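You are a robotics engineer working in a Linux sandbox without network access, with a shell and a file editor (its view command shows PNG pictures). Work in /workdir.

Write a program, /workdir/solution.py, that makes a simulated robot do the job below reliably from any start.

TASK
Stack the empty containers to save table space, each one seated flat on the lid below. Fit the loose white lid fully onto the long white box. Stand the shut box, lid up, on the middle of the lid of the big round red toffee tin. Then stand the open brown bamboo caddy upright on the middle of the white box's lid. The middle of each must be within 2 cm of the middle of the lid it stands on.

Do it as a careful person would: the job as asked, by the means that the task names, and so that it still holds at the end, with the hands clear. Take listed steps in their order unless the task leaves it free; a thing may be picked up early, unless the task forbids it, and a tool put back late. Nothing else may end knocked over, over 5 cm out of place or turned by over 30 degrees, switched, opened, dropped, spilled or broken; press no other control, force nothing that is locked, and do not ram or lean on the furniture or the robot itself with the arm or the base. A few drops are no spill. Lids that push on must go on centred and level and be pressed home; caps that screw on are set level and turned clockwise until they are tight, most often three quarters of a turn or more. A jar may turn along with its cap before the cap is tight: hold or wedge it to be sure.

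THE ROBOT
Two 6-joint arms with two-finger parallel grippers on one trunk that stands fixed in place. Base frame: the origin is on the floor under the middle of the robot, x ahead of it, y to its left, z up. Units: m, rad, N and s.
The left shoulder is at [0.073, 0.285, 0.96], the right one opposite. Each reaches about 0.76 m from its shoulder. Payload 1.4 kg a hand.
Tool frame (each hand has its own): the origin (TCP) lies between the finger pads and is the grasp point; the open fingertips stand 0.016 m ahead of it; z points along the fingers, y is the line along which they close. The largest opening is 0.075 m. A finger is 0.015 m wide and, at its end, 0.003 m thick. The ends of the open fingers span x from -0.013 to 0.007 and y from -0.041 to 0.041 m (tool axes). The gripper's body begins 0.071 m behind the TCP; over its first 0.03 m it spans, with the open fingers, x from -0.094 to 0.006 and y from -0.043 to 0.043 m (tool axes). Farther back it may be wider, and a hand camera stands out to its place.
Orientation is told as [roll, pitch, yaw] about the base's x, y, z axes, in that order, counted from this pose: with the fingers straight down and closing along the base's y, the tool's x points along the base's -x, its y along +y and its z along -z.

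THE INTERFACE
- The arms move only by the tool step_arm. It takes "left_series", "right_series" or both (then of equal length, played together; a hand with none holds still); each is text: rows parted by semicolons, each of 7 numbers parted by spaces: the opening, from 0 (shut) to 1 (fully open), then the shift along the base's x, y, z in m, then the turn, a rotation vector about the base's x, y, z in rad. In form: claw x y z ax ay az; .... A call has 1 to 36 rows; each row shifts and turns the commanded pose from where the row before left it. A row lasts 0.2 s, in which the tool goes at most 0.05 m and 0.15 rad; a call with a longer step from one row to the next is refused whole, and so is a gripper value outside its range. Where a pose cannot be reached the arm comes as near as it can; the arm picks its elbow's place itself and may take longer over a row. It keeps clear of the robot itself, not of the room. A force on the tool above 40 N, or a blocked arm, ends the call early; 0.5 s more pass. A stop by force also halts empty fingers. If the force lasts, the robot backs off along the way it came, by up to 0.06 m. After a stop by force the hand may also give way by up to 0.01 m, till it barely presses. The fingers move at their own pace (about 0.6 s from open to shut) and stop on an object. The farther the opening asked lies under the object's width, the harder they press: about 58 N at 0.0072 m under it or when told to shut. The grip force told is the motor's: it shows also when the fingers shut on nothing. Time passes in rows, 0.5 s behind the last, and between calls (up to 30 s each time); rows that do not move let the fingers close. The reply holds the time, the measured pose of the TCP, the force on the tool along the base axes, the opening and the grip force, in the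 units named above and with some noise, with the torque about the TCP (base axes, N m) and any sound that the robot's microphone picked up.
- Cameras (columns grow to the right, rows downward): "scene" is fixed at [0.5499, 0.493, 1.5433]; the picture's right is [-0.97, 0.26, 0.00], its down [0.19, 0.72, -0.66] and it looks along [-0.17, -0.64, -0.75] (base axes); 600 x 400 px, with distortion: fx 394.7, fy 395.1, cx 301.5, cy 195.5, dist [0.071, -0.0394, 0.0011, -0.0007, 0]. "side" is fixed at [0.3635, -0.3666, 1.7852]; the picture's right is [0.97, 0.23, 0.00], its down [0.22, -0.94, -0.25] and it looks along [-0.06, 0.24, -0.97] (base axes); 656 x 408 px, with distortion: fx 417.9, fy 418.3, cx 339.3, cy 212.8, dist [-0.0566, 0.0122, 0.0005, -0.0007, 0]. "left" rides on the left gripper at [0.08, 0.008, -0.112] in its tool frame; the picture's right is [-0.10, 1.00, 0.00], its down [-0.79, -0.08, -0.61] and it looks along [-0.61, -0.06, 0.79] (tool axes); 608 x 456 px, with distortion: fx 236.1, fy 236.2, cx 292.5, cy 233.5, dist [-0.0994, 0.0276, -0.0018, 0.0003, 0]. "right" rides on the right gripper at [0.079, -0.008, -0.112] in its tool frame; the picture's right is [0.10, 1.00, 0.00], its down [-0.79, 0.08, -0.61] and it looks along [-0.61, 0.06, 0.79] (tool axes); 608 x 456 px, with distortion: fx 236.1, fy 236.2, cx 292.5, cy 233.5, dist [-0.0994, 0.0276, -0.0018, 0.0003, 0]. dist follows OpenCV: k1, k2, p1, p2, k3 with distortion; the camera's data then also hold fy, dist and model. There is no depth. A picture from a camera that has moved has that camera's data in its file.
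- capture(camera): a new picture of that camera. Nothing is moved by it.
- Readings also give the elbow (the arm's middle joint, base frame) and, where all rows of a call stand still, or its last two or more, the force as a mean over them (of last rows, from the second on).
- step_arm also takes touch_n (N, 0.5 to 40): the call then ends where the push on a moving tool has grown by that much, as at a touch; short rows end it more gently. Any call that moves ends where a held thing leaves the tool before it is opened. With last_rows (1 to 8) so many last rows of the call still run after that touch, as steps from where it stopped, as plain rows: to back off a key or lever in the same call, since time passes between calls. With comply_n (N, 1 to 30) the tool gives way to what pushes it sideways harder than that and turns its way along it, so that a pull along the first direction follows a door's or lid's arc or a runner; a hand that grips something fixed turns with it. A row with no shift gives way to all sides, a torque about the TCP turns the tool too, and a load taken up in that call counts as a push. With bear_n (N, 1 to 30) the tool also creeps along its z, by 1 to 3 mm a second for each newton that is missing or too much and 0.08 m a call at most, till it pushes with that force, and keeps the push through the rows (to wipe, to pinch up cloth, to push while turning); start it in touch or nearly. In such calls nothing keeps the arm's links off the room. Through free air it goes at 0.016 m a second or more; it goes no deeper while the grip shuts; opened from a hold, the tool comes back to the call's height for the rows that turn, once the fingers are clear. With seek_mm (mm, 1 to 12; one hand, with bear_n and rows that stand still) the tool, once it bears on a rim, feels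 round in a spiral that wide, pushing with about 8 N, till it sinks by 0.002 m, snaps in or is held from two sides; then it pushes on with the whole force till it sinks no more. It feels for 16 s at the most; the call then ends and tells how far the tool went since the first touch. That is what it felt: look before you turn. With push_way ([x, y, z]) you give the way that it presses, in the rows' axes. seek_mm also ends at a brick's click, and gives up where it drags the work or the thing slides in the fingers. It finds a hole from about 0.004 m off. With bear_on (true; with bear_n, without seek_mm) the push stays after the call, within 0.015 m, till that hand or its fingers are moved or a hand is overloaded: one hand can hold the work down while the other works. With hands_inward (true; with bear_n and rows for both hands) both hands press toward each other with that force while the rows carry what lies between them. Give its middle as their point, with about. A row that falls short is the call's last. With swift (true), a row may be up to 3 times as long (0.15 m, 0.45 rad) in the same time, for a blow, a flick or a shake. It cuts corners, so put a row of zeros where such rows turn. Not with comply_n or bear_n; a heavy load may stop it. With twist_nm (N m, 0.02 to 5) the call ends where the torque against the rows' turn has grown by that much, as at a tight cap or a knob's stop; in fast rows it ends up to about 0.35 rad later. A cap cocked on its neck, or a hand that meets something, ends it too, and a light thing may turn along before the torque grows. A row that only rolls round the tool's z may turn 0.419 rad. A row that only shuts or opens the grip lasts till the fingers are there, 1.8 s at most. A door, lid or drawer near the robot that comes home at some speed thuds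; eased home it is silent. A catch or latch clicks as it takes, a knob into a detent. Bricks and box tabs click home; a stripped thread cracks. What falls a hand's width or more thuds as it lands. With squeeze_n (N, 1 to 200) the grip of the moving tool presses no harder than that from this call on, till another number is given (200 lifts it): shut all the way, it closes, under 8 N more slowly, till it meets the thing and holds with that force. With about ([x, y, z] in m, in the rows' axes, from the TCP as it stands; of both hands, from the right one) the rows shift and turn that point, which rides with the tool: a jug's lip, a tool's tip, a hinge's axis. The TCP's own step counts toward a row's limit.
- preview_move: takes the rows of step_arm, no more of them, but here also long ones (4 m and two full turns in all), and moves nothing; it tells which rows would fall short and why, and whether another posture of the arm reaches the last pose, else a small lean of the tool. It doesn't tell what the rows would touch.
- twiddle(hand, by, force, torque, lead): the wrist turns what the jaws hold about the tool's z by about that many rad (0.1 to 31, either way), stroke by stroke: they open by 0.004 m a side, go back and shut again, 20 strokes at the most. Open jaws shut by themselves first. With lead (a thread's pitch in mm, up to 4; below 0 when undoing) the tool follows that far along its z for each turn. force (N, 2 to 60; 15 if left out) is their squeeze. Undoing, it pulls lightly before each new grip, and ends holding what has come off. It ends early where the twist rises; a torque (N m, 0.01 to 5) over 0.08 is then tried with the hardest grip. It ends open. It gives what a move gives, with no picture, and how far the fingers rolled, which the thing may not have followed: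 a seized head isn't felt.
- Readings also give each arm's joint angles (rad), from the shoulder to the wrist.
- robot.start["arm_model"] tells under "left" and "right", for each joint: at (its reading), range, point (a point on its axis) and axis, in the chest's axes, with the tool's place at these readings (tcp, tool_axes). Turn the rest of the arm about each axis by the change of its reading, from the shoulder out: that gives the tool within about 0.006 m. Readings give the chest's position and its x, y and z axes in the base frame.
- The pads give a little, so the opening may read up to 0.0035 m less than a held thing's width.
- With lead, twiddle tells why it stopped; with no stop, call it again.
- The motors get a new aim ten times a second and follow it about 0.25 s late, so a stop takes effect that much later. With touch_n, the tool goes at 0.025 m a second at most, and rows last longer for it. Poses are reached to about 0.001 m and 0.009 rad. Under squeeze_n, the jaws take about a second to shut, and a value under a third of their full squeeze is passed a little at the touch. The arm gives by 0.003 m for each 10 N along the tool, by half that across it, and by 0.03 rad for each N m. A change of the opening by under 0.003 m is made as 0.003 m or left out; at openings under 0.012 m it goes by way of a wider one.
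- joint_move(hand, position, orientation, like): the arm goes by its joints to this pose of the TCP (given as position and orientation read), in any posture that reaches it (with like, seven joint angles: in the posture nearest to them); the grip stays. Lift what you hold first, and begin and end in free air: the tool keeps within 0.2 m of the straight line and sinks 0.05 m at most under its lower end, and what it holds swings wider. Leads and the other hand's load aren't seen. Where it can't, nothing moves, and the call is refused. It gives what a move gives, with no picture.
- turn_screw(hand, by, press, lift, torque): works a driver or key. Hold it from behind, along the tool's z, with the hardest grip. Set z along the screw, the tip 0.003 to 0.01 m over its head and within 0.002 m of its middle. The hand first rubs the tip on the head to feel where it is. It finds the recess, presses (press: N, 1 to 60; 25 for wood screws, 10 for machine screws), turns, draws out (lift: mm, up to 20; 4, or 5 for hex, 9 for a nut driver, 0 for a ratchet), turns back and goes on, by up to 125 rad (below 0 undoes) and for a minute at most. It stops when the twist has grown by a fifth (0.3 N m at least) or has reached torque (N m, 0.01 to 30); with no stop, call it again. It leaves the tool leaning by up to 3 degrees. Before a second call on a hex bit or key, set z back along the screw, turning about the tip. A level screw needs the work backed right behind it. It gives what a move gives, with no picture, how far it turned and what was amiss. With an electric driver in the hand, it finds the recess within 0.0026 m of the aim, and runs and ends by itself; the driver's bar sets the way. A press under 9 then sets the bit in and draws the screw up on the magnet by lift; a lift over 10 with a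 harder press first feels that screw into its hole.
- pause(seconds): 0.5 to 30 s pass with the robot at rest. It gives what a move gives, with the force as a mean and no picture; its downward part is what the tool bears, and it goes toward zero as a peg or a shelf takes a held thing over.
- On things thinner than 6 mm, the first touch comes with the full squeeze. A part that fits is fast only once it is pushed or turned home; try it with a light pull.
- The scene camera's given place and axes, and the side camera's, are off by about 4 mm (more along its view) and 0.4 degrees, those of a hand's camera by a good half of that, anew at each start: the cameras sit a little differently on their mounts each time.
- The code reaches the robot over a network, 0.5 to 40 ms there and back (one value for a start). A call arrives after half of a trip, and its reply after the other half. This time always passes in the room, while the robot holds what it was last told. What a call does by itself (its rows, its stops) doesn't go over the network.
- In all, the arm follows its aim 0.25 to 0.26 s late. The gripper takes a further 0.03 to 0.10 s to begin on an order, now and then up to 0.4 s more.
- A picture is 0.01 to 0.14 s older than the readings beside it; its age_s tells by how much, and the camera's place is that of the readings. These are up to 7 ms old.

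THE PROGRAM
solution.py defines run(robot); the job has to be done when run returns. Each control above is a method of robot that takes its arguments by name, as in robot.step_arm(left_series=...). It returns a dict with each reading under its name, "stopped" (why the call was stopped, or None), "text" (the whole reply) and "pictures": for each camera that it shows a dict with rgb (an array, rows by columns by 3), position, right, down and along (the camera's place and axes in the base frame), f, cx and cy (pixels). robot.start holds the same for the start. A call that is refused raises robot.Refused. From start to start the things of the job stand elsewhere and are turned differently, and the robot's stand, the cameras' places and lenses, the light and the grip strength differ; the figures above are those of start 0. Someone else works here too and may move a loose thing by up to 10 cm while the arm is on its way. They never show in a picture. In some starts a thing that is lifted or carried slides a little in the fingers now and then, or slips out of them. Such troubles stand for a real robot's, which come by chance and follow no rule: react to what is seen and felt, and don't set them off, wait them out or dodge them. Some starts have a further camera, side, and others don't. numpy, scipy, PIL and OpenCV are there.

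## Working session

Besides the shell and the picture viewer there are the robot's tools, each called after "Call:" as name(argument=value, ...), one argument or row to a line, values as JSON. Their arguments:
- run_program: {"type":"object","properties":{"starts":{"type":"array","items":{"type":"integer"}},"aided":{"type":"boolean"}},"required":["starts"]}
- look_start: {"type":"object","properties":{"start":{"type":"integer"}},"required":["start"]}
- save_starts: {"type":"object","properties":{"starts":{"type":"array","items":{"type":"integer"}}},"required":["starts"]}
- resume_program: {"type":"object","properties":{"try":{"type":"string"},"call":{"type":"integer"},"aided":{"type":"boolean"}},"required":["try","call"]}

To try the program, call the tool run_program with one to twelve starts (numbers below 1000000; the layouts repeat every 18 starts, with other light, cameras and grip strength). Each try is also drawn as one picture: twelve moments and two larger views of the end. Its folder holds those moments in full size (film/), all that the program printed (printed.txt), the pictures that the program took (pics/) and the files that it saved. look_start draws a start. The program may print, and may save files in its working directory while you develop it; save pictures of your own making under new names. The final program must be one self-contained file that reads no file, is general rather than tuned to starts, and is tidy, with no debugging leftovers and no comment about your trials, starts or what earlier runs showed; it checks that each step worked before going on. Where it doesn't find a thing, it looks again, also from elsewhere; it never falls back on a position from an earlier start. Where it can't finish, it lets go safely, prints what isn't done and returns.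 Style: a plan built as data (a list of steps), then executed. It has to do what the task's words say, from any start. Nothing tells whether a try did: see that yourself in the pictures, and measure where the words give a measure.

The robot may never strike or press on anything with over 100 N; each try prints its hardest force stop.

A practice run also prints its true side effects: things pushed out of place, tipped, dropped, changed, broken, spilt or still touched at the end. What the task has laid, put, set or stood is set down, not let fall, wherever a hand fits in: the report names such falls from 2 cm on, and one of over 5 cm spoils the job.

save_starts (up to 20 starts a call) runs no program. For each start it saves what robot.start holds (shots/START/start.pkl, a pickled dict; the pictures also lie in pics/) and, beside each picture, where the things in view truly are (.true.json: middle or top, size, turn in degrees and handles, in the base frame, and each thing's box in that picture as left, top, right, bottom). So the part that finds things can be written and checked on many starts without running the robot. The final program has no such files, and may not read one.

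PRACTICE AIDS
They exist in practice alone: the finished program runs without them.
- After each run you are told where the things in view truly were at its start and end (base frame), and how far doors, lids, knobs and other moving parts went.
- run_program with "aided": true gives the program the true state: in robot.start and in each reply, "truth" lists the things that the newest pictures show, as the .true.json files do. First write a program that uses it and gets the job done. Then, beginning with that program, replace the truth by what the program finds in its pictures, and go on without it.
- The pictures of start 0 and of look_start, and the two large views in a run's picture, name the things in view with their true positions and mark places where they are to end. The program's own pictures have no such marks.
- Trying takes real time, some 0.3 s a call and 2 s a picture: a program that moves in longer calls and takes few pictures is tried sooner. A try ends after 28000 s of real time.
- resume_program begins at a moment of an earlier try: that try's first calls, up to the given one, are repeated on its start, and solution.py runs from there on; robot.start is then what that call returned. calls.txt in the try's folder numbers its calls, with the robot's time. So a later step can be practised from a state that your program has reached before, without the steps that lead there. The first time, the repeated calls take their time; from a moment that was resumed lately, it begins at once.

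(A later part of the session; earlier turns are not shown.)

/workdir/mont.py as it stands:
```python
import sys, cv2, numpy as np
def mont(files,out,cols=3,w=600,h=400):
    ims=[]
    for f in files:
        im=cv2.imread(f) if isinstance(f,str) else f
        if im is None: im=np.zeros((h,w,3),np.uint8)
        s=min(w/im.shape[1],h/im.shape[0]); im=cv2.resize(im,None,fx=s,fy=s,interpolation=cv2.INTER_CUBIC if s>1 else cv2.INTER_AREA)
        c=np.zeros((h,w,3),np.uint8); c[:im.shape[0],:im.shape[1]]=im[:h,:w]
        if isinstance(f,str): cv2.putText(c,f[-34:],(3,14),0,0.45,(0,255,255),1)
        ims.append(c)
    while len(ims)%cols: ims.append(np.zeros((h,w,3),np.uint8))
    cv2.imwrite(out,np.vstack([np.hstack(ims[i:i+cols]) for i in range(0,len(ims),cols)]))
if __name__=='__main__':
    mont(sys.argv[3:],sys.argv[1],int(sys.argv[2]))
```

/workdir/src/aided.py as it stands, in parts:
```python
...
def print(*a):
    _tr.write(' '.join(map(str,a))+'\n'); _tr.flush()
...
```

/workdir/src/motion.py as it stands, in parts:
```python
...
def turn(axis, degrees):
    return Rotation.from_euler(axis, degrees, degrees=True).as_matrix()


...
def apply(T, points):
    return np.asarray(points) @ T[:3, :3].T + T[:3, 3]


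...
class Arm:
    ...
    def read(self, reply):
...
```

```bash
cd /workdir && cat > tr.py <<'EOF'
import sys,re
for d in sys.argv[1:]:
    print('=====',d); last={}
    for l in open(f'runs/{d}/trace.txt'):
        l=l.rstrip()
        if l.startswith('LOOK'):
            head=l[5:20]; parts=[p.strip() for p in l[20:].split('|')]; ch=[p.replace('0.','.').replace(', ',' ') for p in parts if last.get(p[:3])!=p]
            for p in parts: last[p[:3]]=p
            if ch: print(' '.join(head.split()),' | '.join(ch))
        elif re.match(r'(MOVED|box plan|caddy plan|\s+press|\s+gap)',l): print(re.sub(r'np.float64|heard: ','',l)[:110])
EOF
python tr.py 012_start2 012_start4 012_start5
```

```text
===== 012_start2
survey 5.5 lid [.37 -.23 .759] -90 0 | box [.447 -.397 .776] -90 0 | tin [.55 -.05 .82] -90 0 | cad [.406 .175 .818] 65 0
lidgrip 21.2 lid [.382 -.231 .759] -91 0
lidup20 23.0 lid [.384 -.231 .759] -91 0
    gap 0.0  None
lidgrip 39.2 lid [.399 -.233 .759] -92 0
lidup20 41.0 lid [.401 -.232 .759] -92 0
    gap 0.0  None
lidgrip 58.5 lid [.419 -.234 .759] -93 0
lidup20 60.3 lid [.421 -.234 .759] -93 0
    gap 0.0  None
box plan 30 27.03086025984298 [(0.5101538847519499), (0.2949116466997864)]
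boxgrip 77.4 box [.446 -.395 .777] -88 2
boxup20 79.2 box [.442 -.393 .795] -88 2
boxheld 82.1 box [.441 -.394 .867] -85 5
    gap 0.0605  None
overtin 88.7 box [.549 -.05 .884] -149 10
ontin 95.4 box [.551 -.045 .865] -149 8 | tin [.549 -.05 .82] -90 0
boxleft 100.8 box [.553 -.045 .855] -149 0 | tin [.548 -.05 .82] -90 0
caddy plan left 60 1 (0.094, (-49.86335239632592)) (0.1, (-55.94012836105514))
cadgrip 115.5 cad [.403 .172 .82] 62 3
cadup20 117.2 cad [.395 .172 .833] 62 3
cadheld 120.2 cad [.395 .167 .97] 60 5
    gap 0.0051  None
overbox 127.9 cad [.423 -.238 .967] 54 3
onbox 137.3 cad [.416 -.239 .92] 54 5
released 140.4 lid [.424 -.221 .759] -93 0 | cad [.413 -.24 .836] 54 0
===== 012_start4
survey 5.6 lid [.42 -.23 .759] -90 0 | box [.57 -.34 .776] -90 0 | tin [.6 -.05 .82] -90 0 | cad [.396 .131 .818] -172 0
lidgrip 16.7 lid [.423 -.23 .759] -90 0
lidup20 18.4 lid [.42 -.231 .777] -90 0
lidheld 20.2 lid [.42 -.231 .831] -90 0
    gap 0.0649  None
beside 22.5 lid [.495 -.332 .852] -87 1
hover 24.4 lid [.565 -.34 .842] -86 15
    gap 0.0645  None
hook 27.5 lid [.559 -.341 .813] -87 14 | box [.57 -.339 .776] -90 0
level 35.7 lid [.574 -.329 .803] -87 2 | box [.574 -.33 .776] -87 0
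seated 38.4 lid [.576 -.33 .797] -86 1 | box [.576 -.33 .776] -86 0
lidon 43.7 lid [.571 -.331 .796] -86 0 | box [.571 -.331 .776] -86 0
pressed 61.0 lid [.572 -.331 .796] -86 0 | box [.572 -.331 .776] -86 0
box plan 40 24.842389105455187 [(0.4937905233942086), (0.30294654628371054)]
boxgrip 74.6 lid [.567 -.332 .797] -85 1 | box [.568 -.332 .777] -85 1
boxup20 75.5 lid [.562 -.331 .796] -85 1 | box [.562 -.331 .776] -85 1
boxheld 76.8 lid [.564 -.331 .823] -85 1 | box [.565 -.331 .803] -85 1
    gap 0.0647 snap None
overtin 82.3 lid [.59 -.056 .909] -155 4 | box [.589 -.057 .889] -155 4 | tin [.619 .013 .82] -88 0
MOVED tin
overtin 84.1 lid [.61 -.005 .888] -155 5 | box [.609 -.007 .868] -156 5
ontin 92.8 lid [.619 .0 .876] -155 2 | box [.62 .0 .856] -155 2
boxleft 98.3 lid [.619 -.001 .875] -155 0 | box [.619 -.001 .855] -155 0
caddy plan left 55 1 (0.096, (-46.701307232968844)) (0.096, (-8.300755766006379))
cadgrip 112.7 cad [.395 .132 .82] -174 3
cadup20 114.4 cad [.39 .134 .836] -174 3
cadheld 117.3 cad [.386 .135 .974] -174 3
    gap 0.0069  None
overbox 121.9 cad [.616 .004 .971] -136 1
onbox 125.3 lid [.622 -.003 .875] -155 0 | box [.622 -.003 .855] -155 0 | cad [.623 -.004 .953] -136 2
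released 127.7 lid [.621 -.002 .875] -155 0 | box [.622 -.002 .855] -155 0 | cad [.623 -.006 .952] -135 0
===== 012_start5
survey 5.3 lid [.37 -.18 .759] -90 0 | box [.494 -.354 .776] -90 0 | tin [.55 .0 .82] -90 0 | cad [.531 .211 .818] -15 0
lidgrip 16.9 lid [.371 -.18 .759] -90 0
lidup20 18.6 lid [.369 -.182 .774] -90 1
lidheld 20.4 lid [.369 -.182 .829] -90 1
    gap 0.0647  None
beside 23.6 lid [.42 -.344 .852] -89 2
hover 25.4 lid [.487 -.352 .842] -89 17
    gap 0.0644  None
hook 29.4 lid [.489 -.356 .824] -89 16 | box [.495 -.357 .78] -89 4
level 38.0 lid [.501 -.344 .812] -88 1 | box [.502 -.35 .777] -88 1
seated 39.9 lid [.501 -.344 .811] -88 1 | box [.502 -.35 .776] -88 1
lidon 45.1 lid [.482 -.342 .809] -90 19 | box [.491 -.35 .776] -88 0
   press [ 0.4827 -0.3424  0.8363] [-0.5 -0.4  8.5]  None
   press [ 0.4828 -0.3425  0.836 ] [ 0.7 -0.1 10.8]  None
   press [ 0.4827 -0.3427  0.8357] [ 1.5  0.2 12.8]  None
   press [ 0.4826 -0.3436  0.8351] [ 1.4 -0.1 14.5]  None
   press [ 0.4825 -0.3438  0.8348] [ 2.   1.4 16.2]  None
   press [ 0.4824 -0.3443  0.8344] [ 1.1  0.4 18.5]  None
   press [ 0.4823 -0.3446  0.834 ] [ 1.5  2.4 20.6]  None
   press [ 0.4825 -0.3448  0.8335] [ 0.5  0.9 20.8]  None
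   press [ 0.4824 -0.3451  0.833 ] [ 0.8  2.1 23.8]  None
   press [ 0.4824 -0.3453  0.8325] [-1.3  2.3 24.8]  None
   press [ 0.4823 -0.3456  0.832 ] [-2.   2.4 26.6]  None
   press [ 0.4822 -0.3458  0.8318] [-4.   2.6 28.7]  None
   press [ 0.4813 -0.346   0.8298] [-4.4  1.6 29.9]  None
   press [ 0.4804 -0.3464  0.8269] [-4.7  2.3 30. ]  None
pressed 73.1 lid [.481 -.345 .808] -93 18 | box [.492 -.351 .776] -88 0
box plan 35 31.476839349583983 [(0.4855137332471582), (0.2820349800561972)]
boxgrip 90.3 lid [.473 -.34 .806] -92 65 | box [.502 -.353 .776] -88 0
boxup20 92.1 box [.502 -.352 .776] -88 0
boxheld 94.4 lid [.471 -.344 .858] -90 66 | box [.501 -.357 .827] -87 2
    gap 0.0736  None
overtin 101.0 lid [.546 .002 .868] -147 72 | box [.547 -.034 .837] -144 14 | tin [.593 .138 .82] -82 0 | cad [.525 .26 .818] -4 0
MOVED tin
overtin 103.5 lid [.518 .008 .784] -159 103 | box [.552 -.074 .776] -141 0 | tin [.592 .14 .82] -83 0 | cad [.525 .262 .818] -3 0
ontin 122.2 lid [.518 .01 .784] -159 107 | tin [.594 .143 .82] -83 0 | cad [.524 .264 .818] -2 0
boxleft 128.3 lid [.51 .02 .759] -170 180 | tin [.585 .154 .82] -90 0 | cad [.523 .278 .818] 5 0
caddy plan left 35 1 (0.1, (-2.7204314885894862)) (0.098, (-21.890791801845708))
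cadgrip 144.2 lid [.51 .018 .759] -172 180 | tin [.59 .147 .82] -91 0 | cad [.527 .279 .819] 9 1
cadup20 146.0 cad [.516 .283 .82] 0 3
cadheld 149.0 cad [.515 .284 .958] -1 3
    gap 0.0028  None
overbox 154.0 cad [.506 .018 .96] -20 3
onbox 163.0 cad [.508 .016 .912] -20 3
released 165.1 lid [.513 .005 .759] -168 180 | box [.553 -.077 .776] -143 0 | tin [.59 .148 .82] -92 0 | cad [.498 .045 .836] -17 15
cadleft 169.8 lid [.512 .004 .759] -168 180 | tin [.591 .149 .82] -92 0 | cad [.485 .058 .831] -21 25
```

```bash
cd /workdir && head -22 runs/012_start2/trace.txt | cut -c1-90; echo; grep -A14 "LOOK hover" runs/012_start5/trace.txt | cut -c1-110; echo; grep -B2 -A12 "LOOK boxgrip" runs/012_start4/trace.txt | cut -c1-150; python - <<'EOF'
import pickle,cv2,sys
sys.path.insert(0,'.')
from mont import mont
def get(run,tag,cam,k=0):
    L=[l for l in pickle.load(open(f'runs/{run}/log.pkl','rb')) if l['tag']==tag and l['cam']==cam]
    im=L[k]['pic']['rgb'][...,::-1].copy(); cv2.putText(im,f'{run} {tag}',(3,14),0,0.5,(0,255,255),1); return im
mont([get('012_start2','lid50','right'),get('012_start2','lidgrip','right'),get('012_start2','lidup20','right'),get('012_start5','hover','right'),get('012_start5','hook','right'),get('012_start5','level','right')],'view/a.png')
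EOF
```

```text
LOOK survey      5.5 lid [0.37, -0.23, 0.759] -90 0 | box [0.447, -0.397, 0.776] -90 0 | t
LOOK lid140      8.4 lid [0.37, -0.23, 0.759] -90 0 | box [0.447, -0.397, 0.776] -90 0 | t
LOOK lid50      10.6 lid [0.37, -0.23, 0.759] -90 0 | box [0.447, -0.397, 0.776] -90 0 | t
         t 12.4 z 0.7973 err [ 0.6  0.3 -1.7] [ 3. -2.  0.] gap 0.075  
         t 13.1 z 0.7983 err [-1.3 -0.2 -0.7] [-4.  5.  0.] gap 0.075  
         t 14.7 z 0.7820 err [ 1.2 -0.4  1. ] [0. 0. 0.] gap 0.075  
         t 16.0 z 0.7816 err [ 0.8  1.2 12.6] [-7. -3.  2.] gap 0.075  
LOOK lidgrip    21.2 lid [0.382, -0.231, 0.759] -91 0 | box [0.447, -0.397, 0.776] -90 0 |
LOOK lidup20    23.0 lid [0.384, -0.231, 0.759] -91 0 | box [0.447, -0.397, 0.776] -90 0 |
LOOK lidheld    24.8 lid [0.384, -0.231, 0.759] -91 0 | box [0.447, -0.397, 0.776] -90 0 |
    gap 0.0  None
LOOK lid140     27.5 lid [0.384, -0.231, 0.759] -91 0 | box [0.447, -0.397, 0.776] -90 0 |
LOOK lid50      29.7 lid [0.384, -0.231, 0.759] -91 0 | box [0.447, -0.397, 0.776] -90 0 |
         t 31.5 z 0.7985 err [ 0.7 -0.4 -0.5] [ 0.  0. -1.] gap 0.0748  
         t 33.1 z 0.7822 err [0.8 0.7 1.2] [-0. -2. -1.] gap 0.0748  
         t 34.4 z 0.7814 err [ 1.1 -0.6 12.4] [-5. -4. -1.] gap 0.0748  
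LOOK lidgrip    39.2 lid [0.399, -0.233, 0.759] -92 0 | box [0.447, -0.397, 0.776] -90 0 |
LOOK lidup20    41.0 lid [0.401, -0.232, 0.759] -92 0 | box [0.447, -0.397, 0.776] -90 0 |
LOOK lidheld    42.8 lid [0.401, -0.232, 0.759] -92 0 | box [0.447, -0.397, 0.776] -90 0 |
    gap 0.0  None
LOOK lid140     45.5 lid [0.401, -0.232, 0.759] -92 0 | box [0.447, -0.397, 0.776] -90 0 |
LOOK lid50      47.7 lid [0.401, -0.232, 0.759] -92 0 | box [0.447, -0.397, 0.776] -90 0 |

LOOK hover      25.4 lid [0.487, -0.352, 0.842] -89 17 | box [0.494, -0.354, 0.776] -90 0 | tin [0.55, 0.0, 0.
    gap 0.0644  None
         t 26.6 z 0.8452 err [ 1.8 -1.3  2.6] [-3. -6. -5.] gap 0.0644  
         t 27.4 z 0.8416 err [ 0.4  1.7 -1. ] [ 7. -1.  1.] gap 0.0644  
         t 28.5 z 0.8373 err [ 1.9 -2.3  5.7] [-10.  -9.  -1.] gap 0.0644  
         t 29.4 z 0.8343 err [ 2.  -2.   2.7] [-11. -10.  -3.] gap 0.0652  
LOOK hook       29.4 lid [0.489, -0.356, 0.824] -89 16 | box [0.495, -0.357, 0.78] -89 4 | tin [0.55, 0.0, 0.8
  hook   t 30.6 z 0.8287 err [-3.1 -1.3 -2.9] [-3. 10. -4.] gap 0.0658  
  hook   t 31.7 z 0.8249 err [-1.3 -1.8 -2.9] [ 0.  8. -7.] gap 0.0658  
  hook   t 33.0 z 0.8227 err [ 3.7  0.9 -1.2] [  7. -13.   2.] gap 0.0658  
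  hook   t 34.8 z 0.8244 err [5.7 1.3 1.7] [  3. -21.  -1.] gap 0.0658  
  hook   t 36.3 z 0.8250 err [5.8 0.7 4.3] [  4. -25.  -0.] gap 0.0658  
  hook   t 38.0 z 0.8216 err [0.3 0.2 4.5] [-0.  4.  4.] gap 0.0658  
LOOK level      38.0 lid [0.501, -0.344, 0.812] -88 1 | box [0.502, -0.35, 0.777] -88 1 | tin [0.55, 0.0, 0.82
    lower 0.8215 [0.6 0.1 7. ] 

         t 69.9 z 0.8192 err [-6.   1.9 29.2] [-86. -40.  -5.] gap 0.075 heard: snap 
         t 72.7 z 0.7789 err [-4.1  2.2  0.9] [-14. -35.  -1.] gap 0.075 heard: snap 
LOOK boxgrip    74.6 lid [0.567, -0.332, 0.797] -85 1 | box [0.568, -0.332, 0.777] -85 1 | tin [0.6, -0.05, 0.82] -90 0 | cad [0.396, 0.131, 0.818] -1
LOOK boxup20    75.5 lid [0.562, -0.331, 0.796] -85 1 | box [0.562, -0.331, 0.776] -85 1 | tin [0.6, -0.05, 0.82] -90 0 | cad [0.396, 0.131, 0.818] -1
LOOK boxheld    76.8 lid [0.564, -0.331, 0.823] -85 1 | box [0.565, -0.331, 0.803] -85 1 | tin [0.6, -0.05, 0.82] -90 0 | cad [0.396, 0.131, 0.818] -1
    gap 0.0647 heard: snap None
LOOK overtin    82.3 lid [0.59, -0.056, 0.909] -155 4 | box [0.589, -0.057, 0.889] -155 4 | tin [0.619, 0.013, 0.82] -88 0 | cad [0.396, 0.131, 0.818]
MOVED tin
LOOK overtin    84.1 lid [0.61, -0.005, 0.888] -155 5 | box [0.609, -0.007, 0.868] -156 5 | tin [0.619, 0.013, 0.82] -88 0 | cad [0.396, 0.131, 0.818]
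         t 85.5 z 0.8876 err [ 6.3  2.1 22.6] [ 21. -34.  -9.] gap 0.0645 heard: snap 
    lower 0.8733 [-2.2 -1.4  0.1] heard: snap
    lower 0.8676 [1.2 2.4 0.2] heard: snap
    lower 0.8641 [6.3 3.9 0.3] heard: snap
    lower 0.8631 [10.1  5.7  0.2] heard: snap
    lower 0.8627 [11.1  5.2  4. ] heard: snap
```

View /workdir/view/a.png

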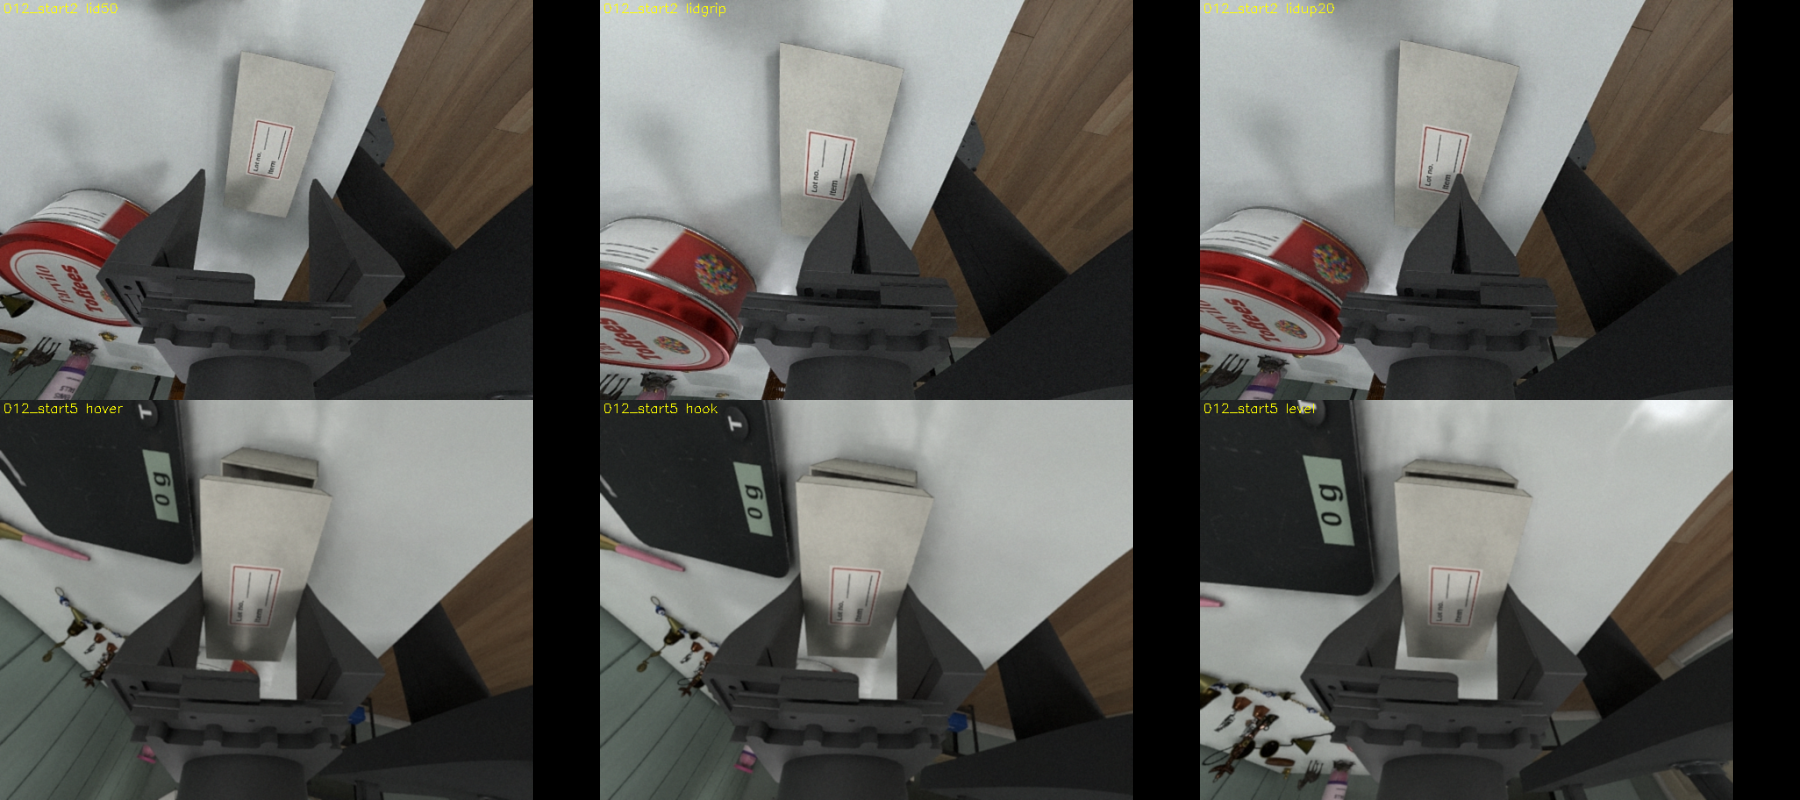

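```bash
cd /workdir && cat > chk.py <<'EOF'
import pickle,cv2,sys,numpy as np
from mont import mont
exec(open('src/motion.py').read())
np.set_printoptions(precision=1,suppress=True,linewidth=200)
LID='long white box lid'
def proj(p,P):
    R=np.array([p['right'],p['down'],p['along']]); K=np.array([[p['f'],0,p['cx']],[0,p['fy'],p['cy']],[0,0,1]])
    return cv2.projectPoints((np.array(P)-p['position'])@R.T,np.zeros(3),np.zeros(3),K,np.array(p['dist']))[0][:,0]
ims=[]
for run in sys.argv[1:]:
    L=pickle.load(open(f'runs/{run}/log.pkl','rb')); print(run)
    seen=set()
    for l in L:
        if l['cam']!='right' or l['tag'] in seen: continue
        seen.add(l['tag']); T=l['tool']['right']; p=l['pic']
        if l['tag'] in('lid50','lidgrip','lidup20','lidheld','beside','hover','hook','level'):
            c=np.array(l['all'][LID]['centre']); print('  ',l['tag'],'lid in tool',apply(np.linalg.inv(T),c)*1e3,'cam in tool',apply(np.linalg.inv(T),p['position'])*1e3,np.round(T[:3,:3].T@p['right'],3).tolist(),'age',p.get('age_s'))
        if l['tag']=='lid50':
            im=p['rgb'][...,::-1].copy(); t=l['all'][LID]; P=np.array(t['centre'])+np.array([[.067,.033,.009],[-.067,.033,.009],[-.067,-.033,.009],[.067,-.033,.009]])@turn('z',t['yaw']).T
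            cv2.polylines(im,[np.int32(proj(p,P)*16)],True,(0,255,0),1,cv2.LINE_AA,4)
            for q in proj(p,apply(T,[[0.007,0.0375,0.016],[0.007,-0.0375,0.016]])): cv2.circle(im,tuple(np.int32(q)),2,(0,0,255),-1)
            ims.append(im)
mont(ims,'view/a.png',3,608,456)
EOF
python chk.py 009_start1 012_start2 012_start3 012_start4 012_start5 012_start6
```

```text
009_start1
   lid50 lid in tool [ 2.1  2.4 63.2] cam in tool [  79.7   -8.1 -111. ] [0.097, 0.995, -0.001] age 0.04
   lidgrip lid in tool [1.  1.7 7.9] cam in tool [  79.7   -7.8 -111.4] [0.096, 0.995, -0.001] age 0.023
   lidup20 lid in tool [-0.3  2.1  8.4] cam in tool [  79.6   -7.6 -111.5] [0.097, 0.995, -0.001] age 0.048
   lidheld lid in tool [0.5 1.7 8.6] cam in tool [  79.7   -7.8 -111.4] [0.098, 0.995, 0.002] age 0.031
   beside lid in tool [-3.4  2.7  8.1] cam in tool [  79.5   -8.  -111.1] [0.096, 0.995, -0.001] age 0.036
   hover lid in tool [-2.8  3.2  8.7] cam in tool [  79.6   -8.  -111.2] [0.097, 0.995, 0.0] age 0.037
   hook lid in tool [-2.1  3.9  9.3] cam in tool [  79.3   -7.9 -111.3] [0.097, 0.995, -0.001] age 0.051
   level lid in tool [-3.3  2.6  8.4] cam in tool [  79.9   -7.8 -111. ] [0.098, 0.995, 0.001] age 0.031
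012_start2
   lid50 lid in tool [-0.5 -0.4 60.9] cam in tool [  79.4   -8.  -111.2] [0.099, 0.995, -0.002] age 0.042
   lidgrip lid in tool [ -2.2 -28.   19.7] cam in tool [  80.    -7.9 -111. ] [0.099, 0.995, -0.0] age 0.019
   lidup20 lid in tool [  0.8 -19.3  27.2] cam in tool [  79.7   -8.1 -111.2] [0.099, 0.995, -0.0] age 0.02
   lidheld lid in tool [  1.4 -17.7  82.4] cam in tool [  79.6   -7.9 -111.4] [0.099, 0.995, 0.0] age 0.022
012_start3
   lid50 lid in tool [ 2.   0.6 60.5] cam in tool [  79.6   -7.8 -111.4] [0.098, 0.995, -0.001] age 0.016
   lidgrip lid in tool [ 0.3 -2.   7.7] cam in tool [  79.8   -7.9 -111.3] [0.097, 0.995, -0.002] age 0.017
   lidup20 lid in tool [-0.3 -1.5  7.5] cam in tool [  79.9   -7.9 -111.6] [0.098, 0.995, -0.001] age 0.017
   lidheld lid in tool [-0.9 -1.   8.6] cam in tool [  79.7   -8.1 -111. ] [0.097, 0.995, -0.002] age 0.018
   beside lid in tool [-1.5 -1.3  7.3] cam in tool [  79.7   -8.1 -111.3] [0.099, 0.995, -0.001] age 0.018
   hover lid in tool [-0.7 -0.2  5.3] cam in tool [  79.8   -7.8 -111.2] [0.097, 0.995, -0.002] age 0.035
   hook lid in tool [-0.6 -0.9  6.2] cam in tool [  79.9   -7.8 -111.9] [0.097, 0.995, -0.001] age 0.044
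   level lid in tool [-1.4 -0.8  6.3] cam in tool [  79.7   -8.  -111.1] [0.099, 0.995, -0.002] age 0.037
012_start4
   lid50 lid in tool [ 1.1  0.9 60.9] cam in tool [  79.9   -7.8 -111.3] [0.097, 0.995, -0.0] age 0.042
   lidgrip lid in tool [ 0.3 -3.   9.4] cam in tool [  79.7   -8.2 -111.1] [0.099, 0.995, -0.0] age 0.016
   lidup20 lid in tool [ 0.8 -3.   9.4] cam in tool [  79.6   -8.1 -111.6] [0.098, 0.995, -0.001] age 0.041
   lidheld lid in tool [ 0.4 -2.8 10. ] cam in tool [  79.6   -7.8 -111.3] [0.098, 0.995, -0.001] age 0.042
   beside lid in tool [-6.  -2.4 10.2] cam in tool [  79.4   -8.  -111.5] [0.097, 0.995, -0.0] age 0.022
   hover lid in tool [-5.8  0.1 11.9] cam in tool [  79.6   -8.1 -111.3] [0.098, 0.995, -0.001] age 0.03
   hook lid in tool [-4.4  0.3 12.4] cam in tool [  79.6   -7.7 -111.1] [0.098, 0.995, -0.0] age 0.022
   level lid in tool [-6.1 -2.3 10.4] cam in tool [  79.8   -8.  -111.5] [0.098, 0.995, -0.001] age 0.041
012_start5
   lid50 lid in tool [ 2.   0.6 59. ] cam in tool [  80.    -7.7 -111.1] [0.097, 0.995, 0.001] age 0.023
   lidgrip lid in tool [-0.6 -0.2 10.6] cam in tool [  79.7   -7.9 -111.4] [0.097, 0.995, 0.0] age 0.052
   lidup20 lid in tool [-0.9 -0.7 11.8] cam in tool [  79.5   -7.8 -111.6] [0.097, 0.995, 0.001] age 0.02
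   lidheld lid in tool [-0.5 -0.7 12.1] cam in tool [  79.6   -7.8 -111.1] [0.098, 0.995, 0.002] age 0.032
   beside lid in tool [-8.3 -1.2 11. ] cam in tool [  79.6   -8.  -111.3] [0.096, 0.995, 0.0] age 0.043
   hover lid in tool [-7.9  0.7 12.7] cam in tool [  79.7   -7.9 -111.6] [0.096, 0.995, 0.001] age 0.025
   hook lid in tool [-6.7 -0.4 11.6] cam in tool [  79.6   -7.8 -111.5] [0.097, 0.995, 0.002] age 0.026
   level lid in tool [-5.8 -1.1  9.6] cam in tool [  79.8   -7.7 -110.9] [0.096, 0.995, 0.003] age 0.039
012_start6
   lid50 lid in tool [ 1.6  0.3 59. ] cam in tool [  79.6   -7.8 -111. ] [0.098, 0.995, -0.0] age 0.024
   lidgrip lid in tool [-0.6 -2.9  8.4] cam in tool [  79.7   -7.9 -111.2] [0.097, 0.995, -0.001] age 0.018
   lidup20 lid in tool [-0.9 -2.2  8.9] cam in tool [  79.5   -7.6 -111.3] [0.098, 0.995, 0.0] age 0.025
   lidheld lid in tool [-1.1 -3.2  9.1] cam in tool [  79.8   -8.1 -111.3] [0.098, 0.995, -0.0] age 0.046
   beside lid in tool [-4.7 -0.4  7.7] cam in tool [  80.1   -8.2 -111.2] [0.099, 0.995, -0.001] age 0.033
   hover lid in tool [-5.3  2.1  8.7] cam in tool [  79.6   -7.9 -111.4] [0.098, 0.995, 0.001] age 0.026
   hook lid in tool [-5.5  1.5  9.2] cam in tool [  79.6   -7.8 -111.1] [0.098, 0.995, 0.0] age 0.037
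   level lid in tool [-5.2  0.6  7. ] cam in tool [  79.5   -7.7 -111.3] [0.099, 0.995, 0.001] age 0.023
```

View /workdir/view/a.png

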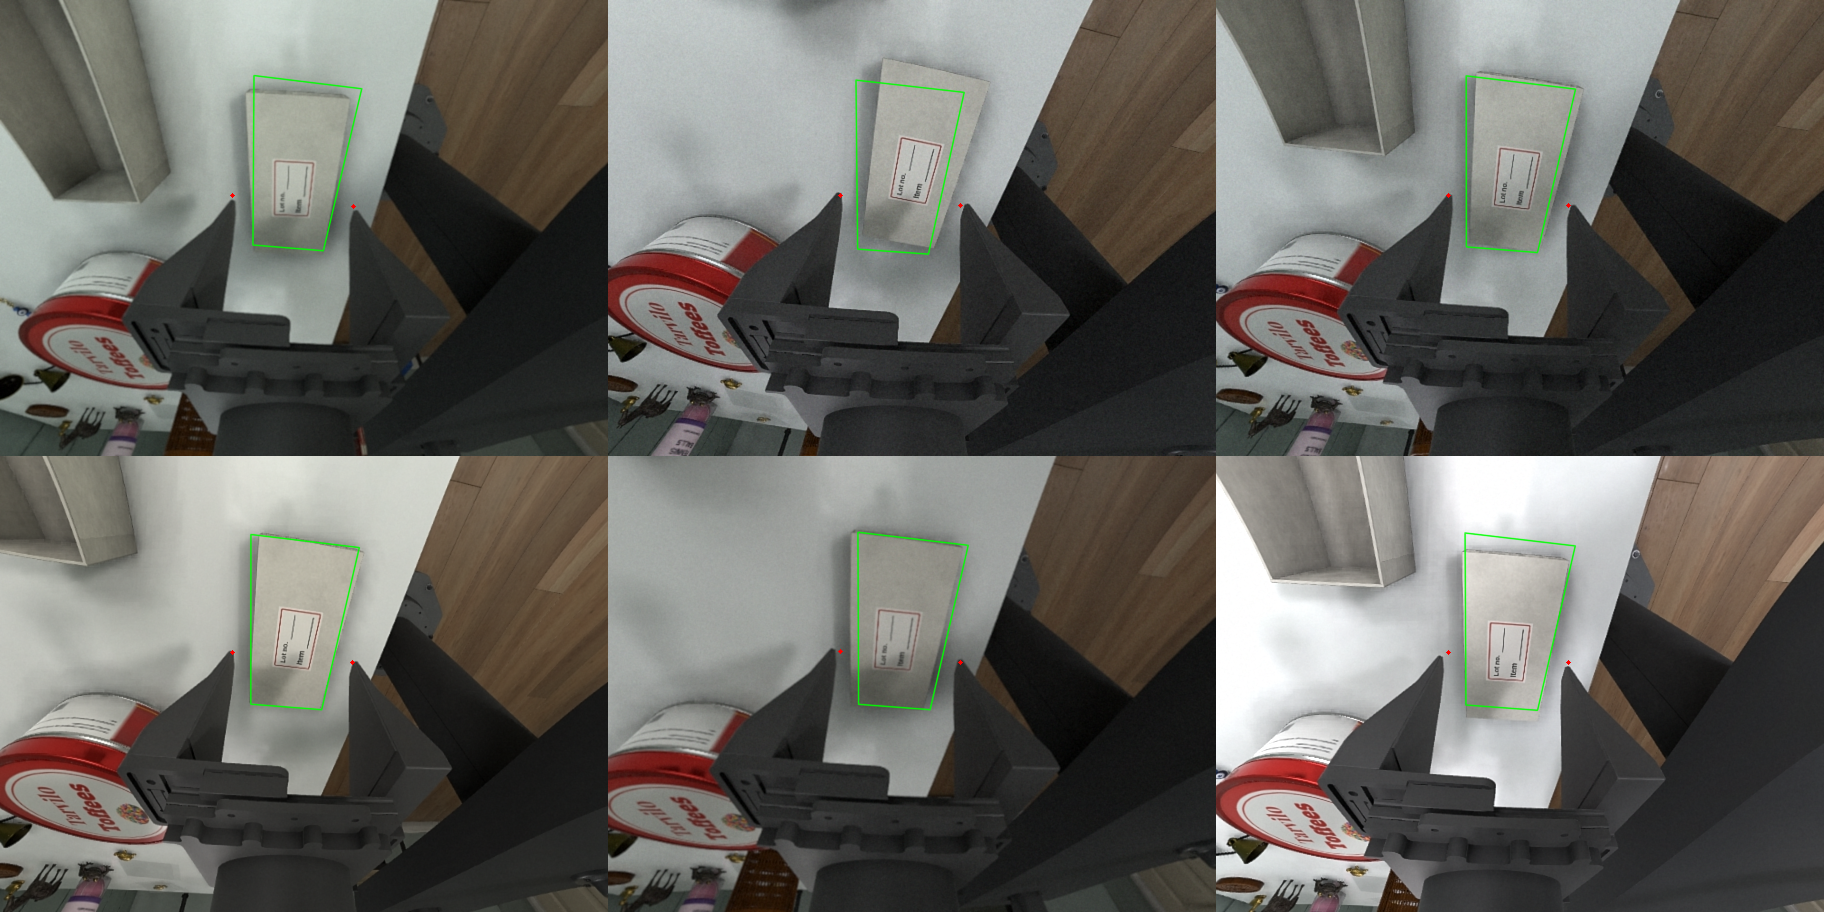

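```bash
cd /workdir && cat > data.py <<'EOF'
import pickle,cv2,numpy as np,functools
from mont import mont
@functools.lru_cache(4)
def log(run): return pickle.load(open(f'runs/{run}/log.pkl','rb'))
def get(run,tag,cam,k=0):
    L=[l for l in log(run) if l['tag']==tag and l['cam']==cam]
    return L[k] if len(L)>k else None
def label(im,t):
    im=np.ascontiguousarray(im); cv2.putText(im,t,(3,14),0,0.5,(0,255,255),1); return im
LID,BOX,TIN,CAD='long white box lid','long white box','toffee tin lid','bamboo caddy'
EOF
python - <<'EOF'
from data import *
ims=[]
for run in ['009_start1','012_start3','012_start5','012_start6']:
    for tag,cam in (('survey','scene'),('survey','right'),('beside','right')):
        rgb=get(run,tag,cam)['pic']['rgb'].astype(np.float32)
        b=cv2.GaussianBlur(rgb,(0,0),1.0)+4
        c=np.log(b[...,0]/b[...,2]); g=b.mean(2); c-=np.median(c[g>np.percentile(g,70)])
        im=np.clip(100+c*1000,0,255).astype(np.uint8)
        ims.append(label(cv2.cvtColor(im,cv2.COLOR_GRAY2BGR),run+tag))
mont(ims,'view/a.png',3,608,456)
EOF
```

```text
(no output)
```

View /workdir/view/a.png

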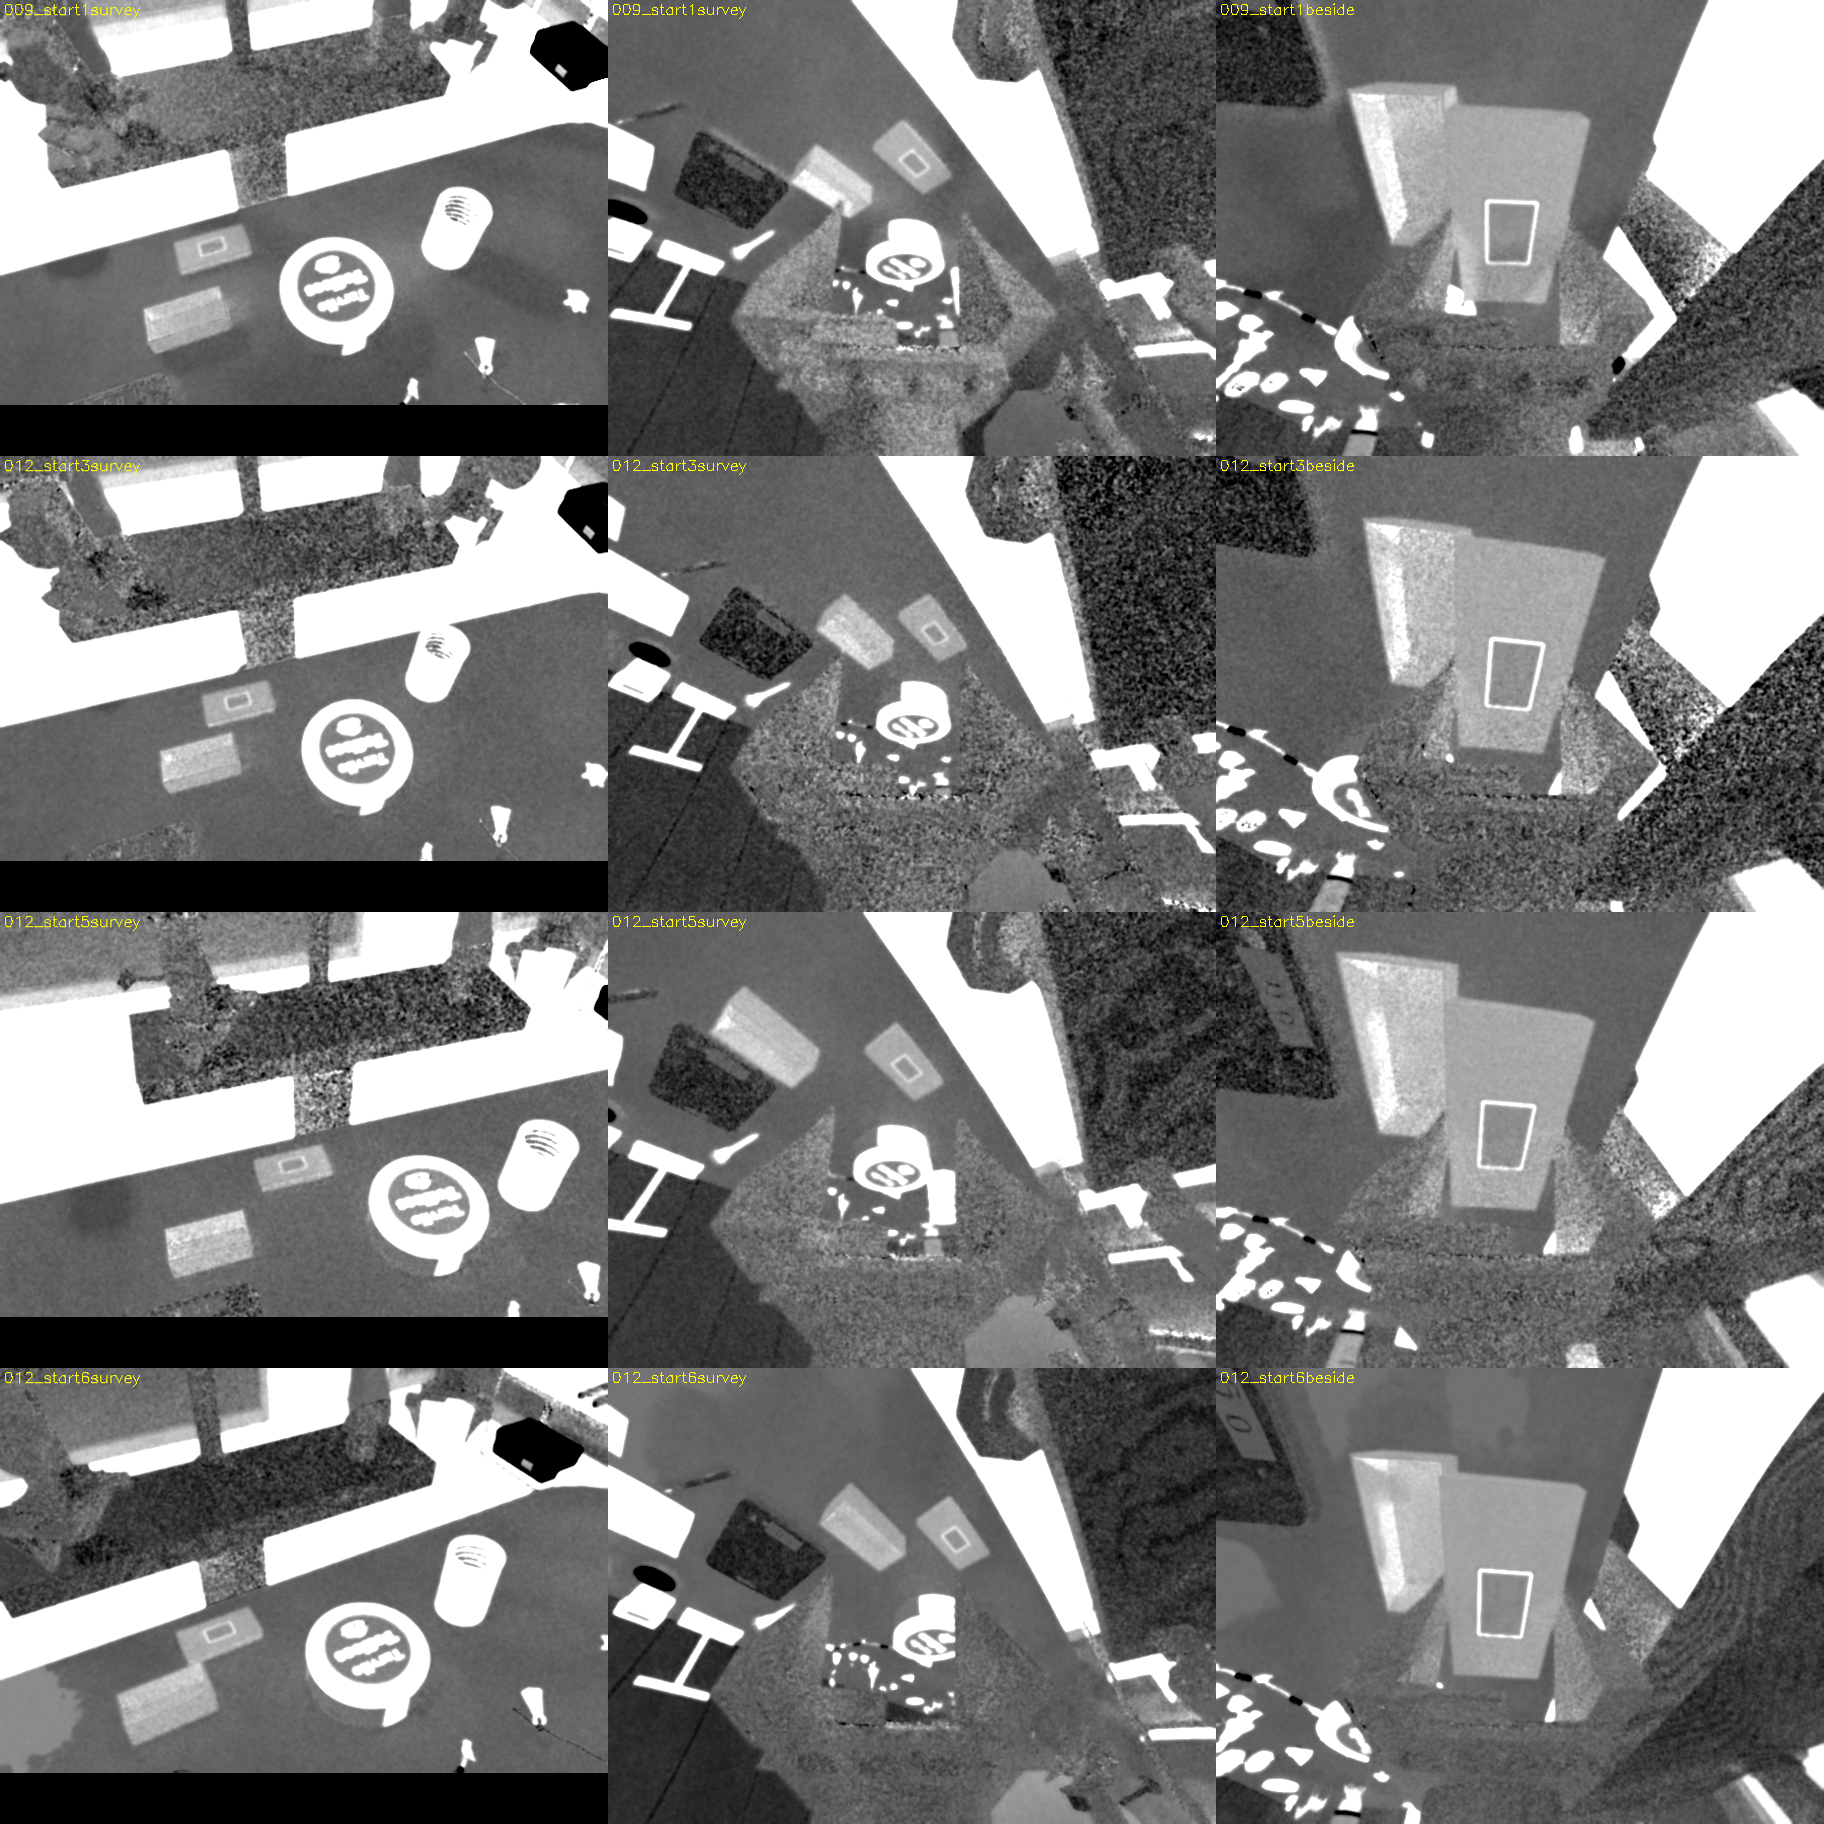

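```bash
cd /workdir && python - <<'EOF'
from data import *
ims=[]
for run,tag,cam in [('012_start4','lid50','right'),('012_start4','beside','right')]:
    rgb=get(run,tag,cam)['pic']['rgb']
    im=cv2.resize(rgb[60:400,100:480,::-1],None,fx=2.5,fy=2.5,interpolation=cv2.INTER_CUBIC)
    im=(255*(im/255.)**0.6).astype(np.uint8)
    ims.append(im)
cv2.imwrite('view/a.png',np.hstack(ims))
p=get('012_start4','lid50','right')['pic']; print({k:v for k,v in p.items() if k!='rgb'})
EOF
```

```text
{'position': array([ 0.4289, -0.3088,  0.9312]), 'right': array([-9.948e-01, -1.023e-01, -8.000e-04]), 'down': array([-0.0815,  0.7873,  0.6111]), 'along': array([-0.0619,  0.608 , -0.7916]), 'f': 236.1, 'cx': 292.5, 'cy': 233.5, 'fy': 236.2, 'dist': array([-0.0994,  0.0276, -0.0018,  0.0003,  0.    ]), 'model': 'radial', 'age_s': 0.042}
```

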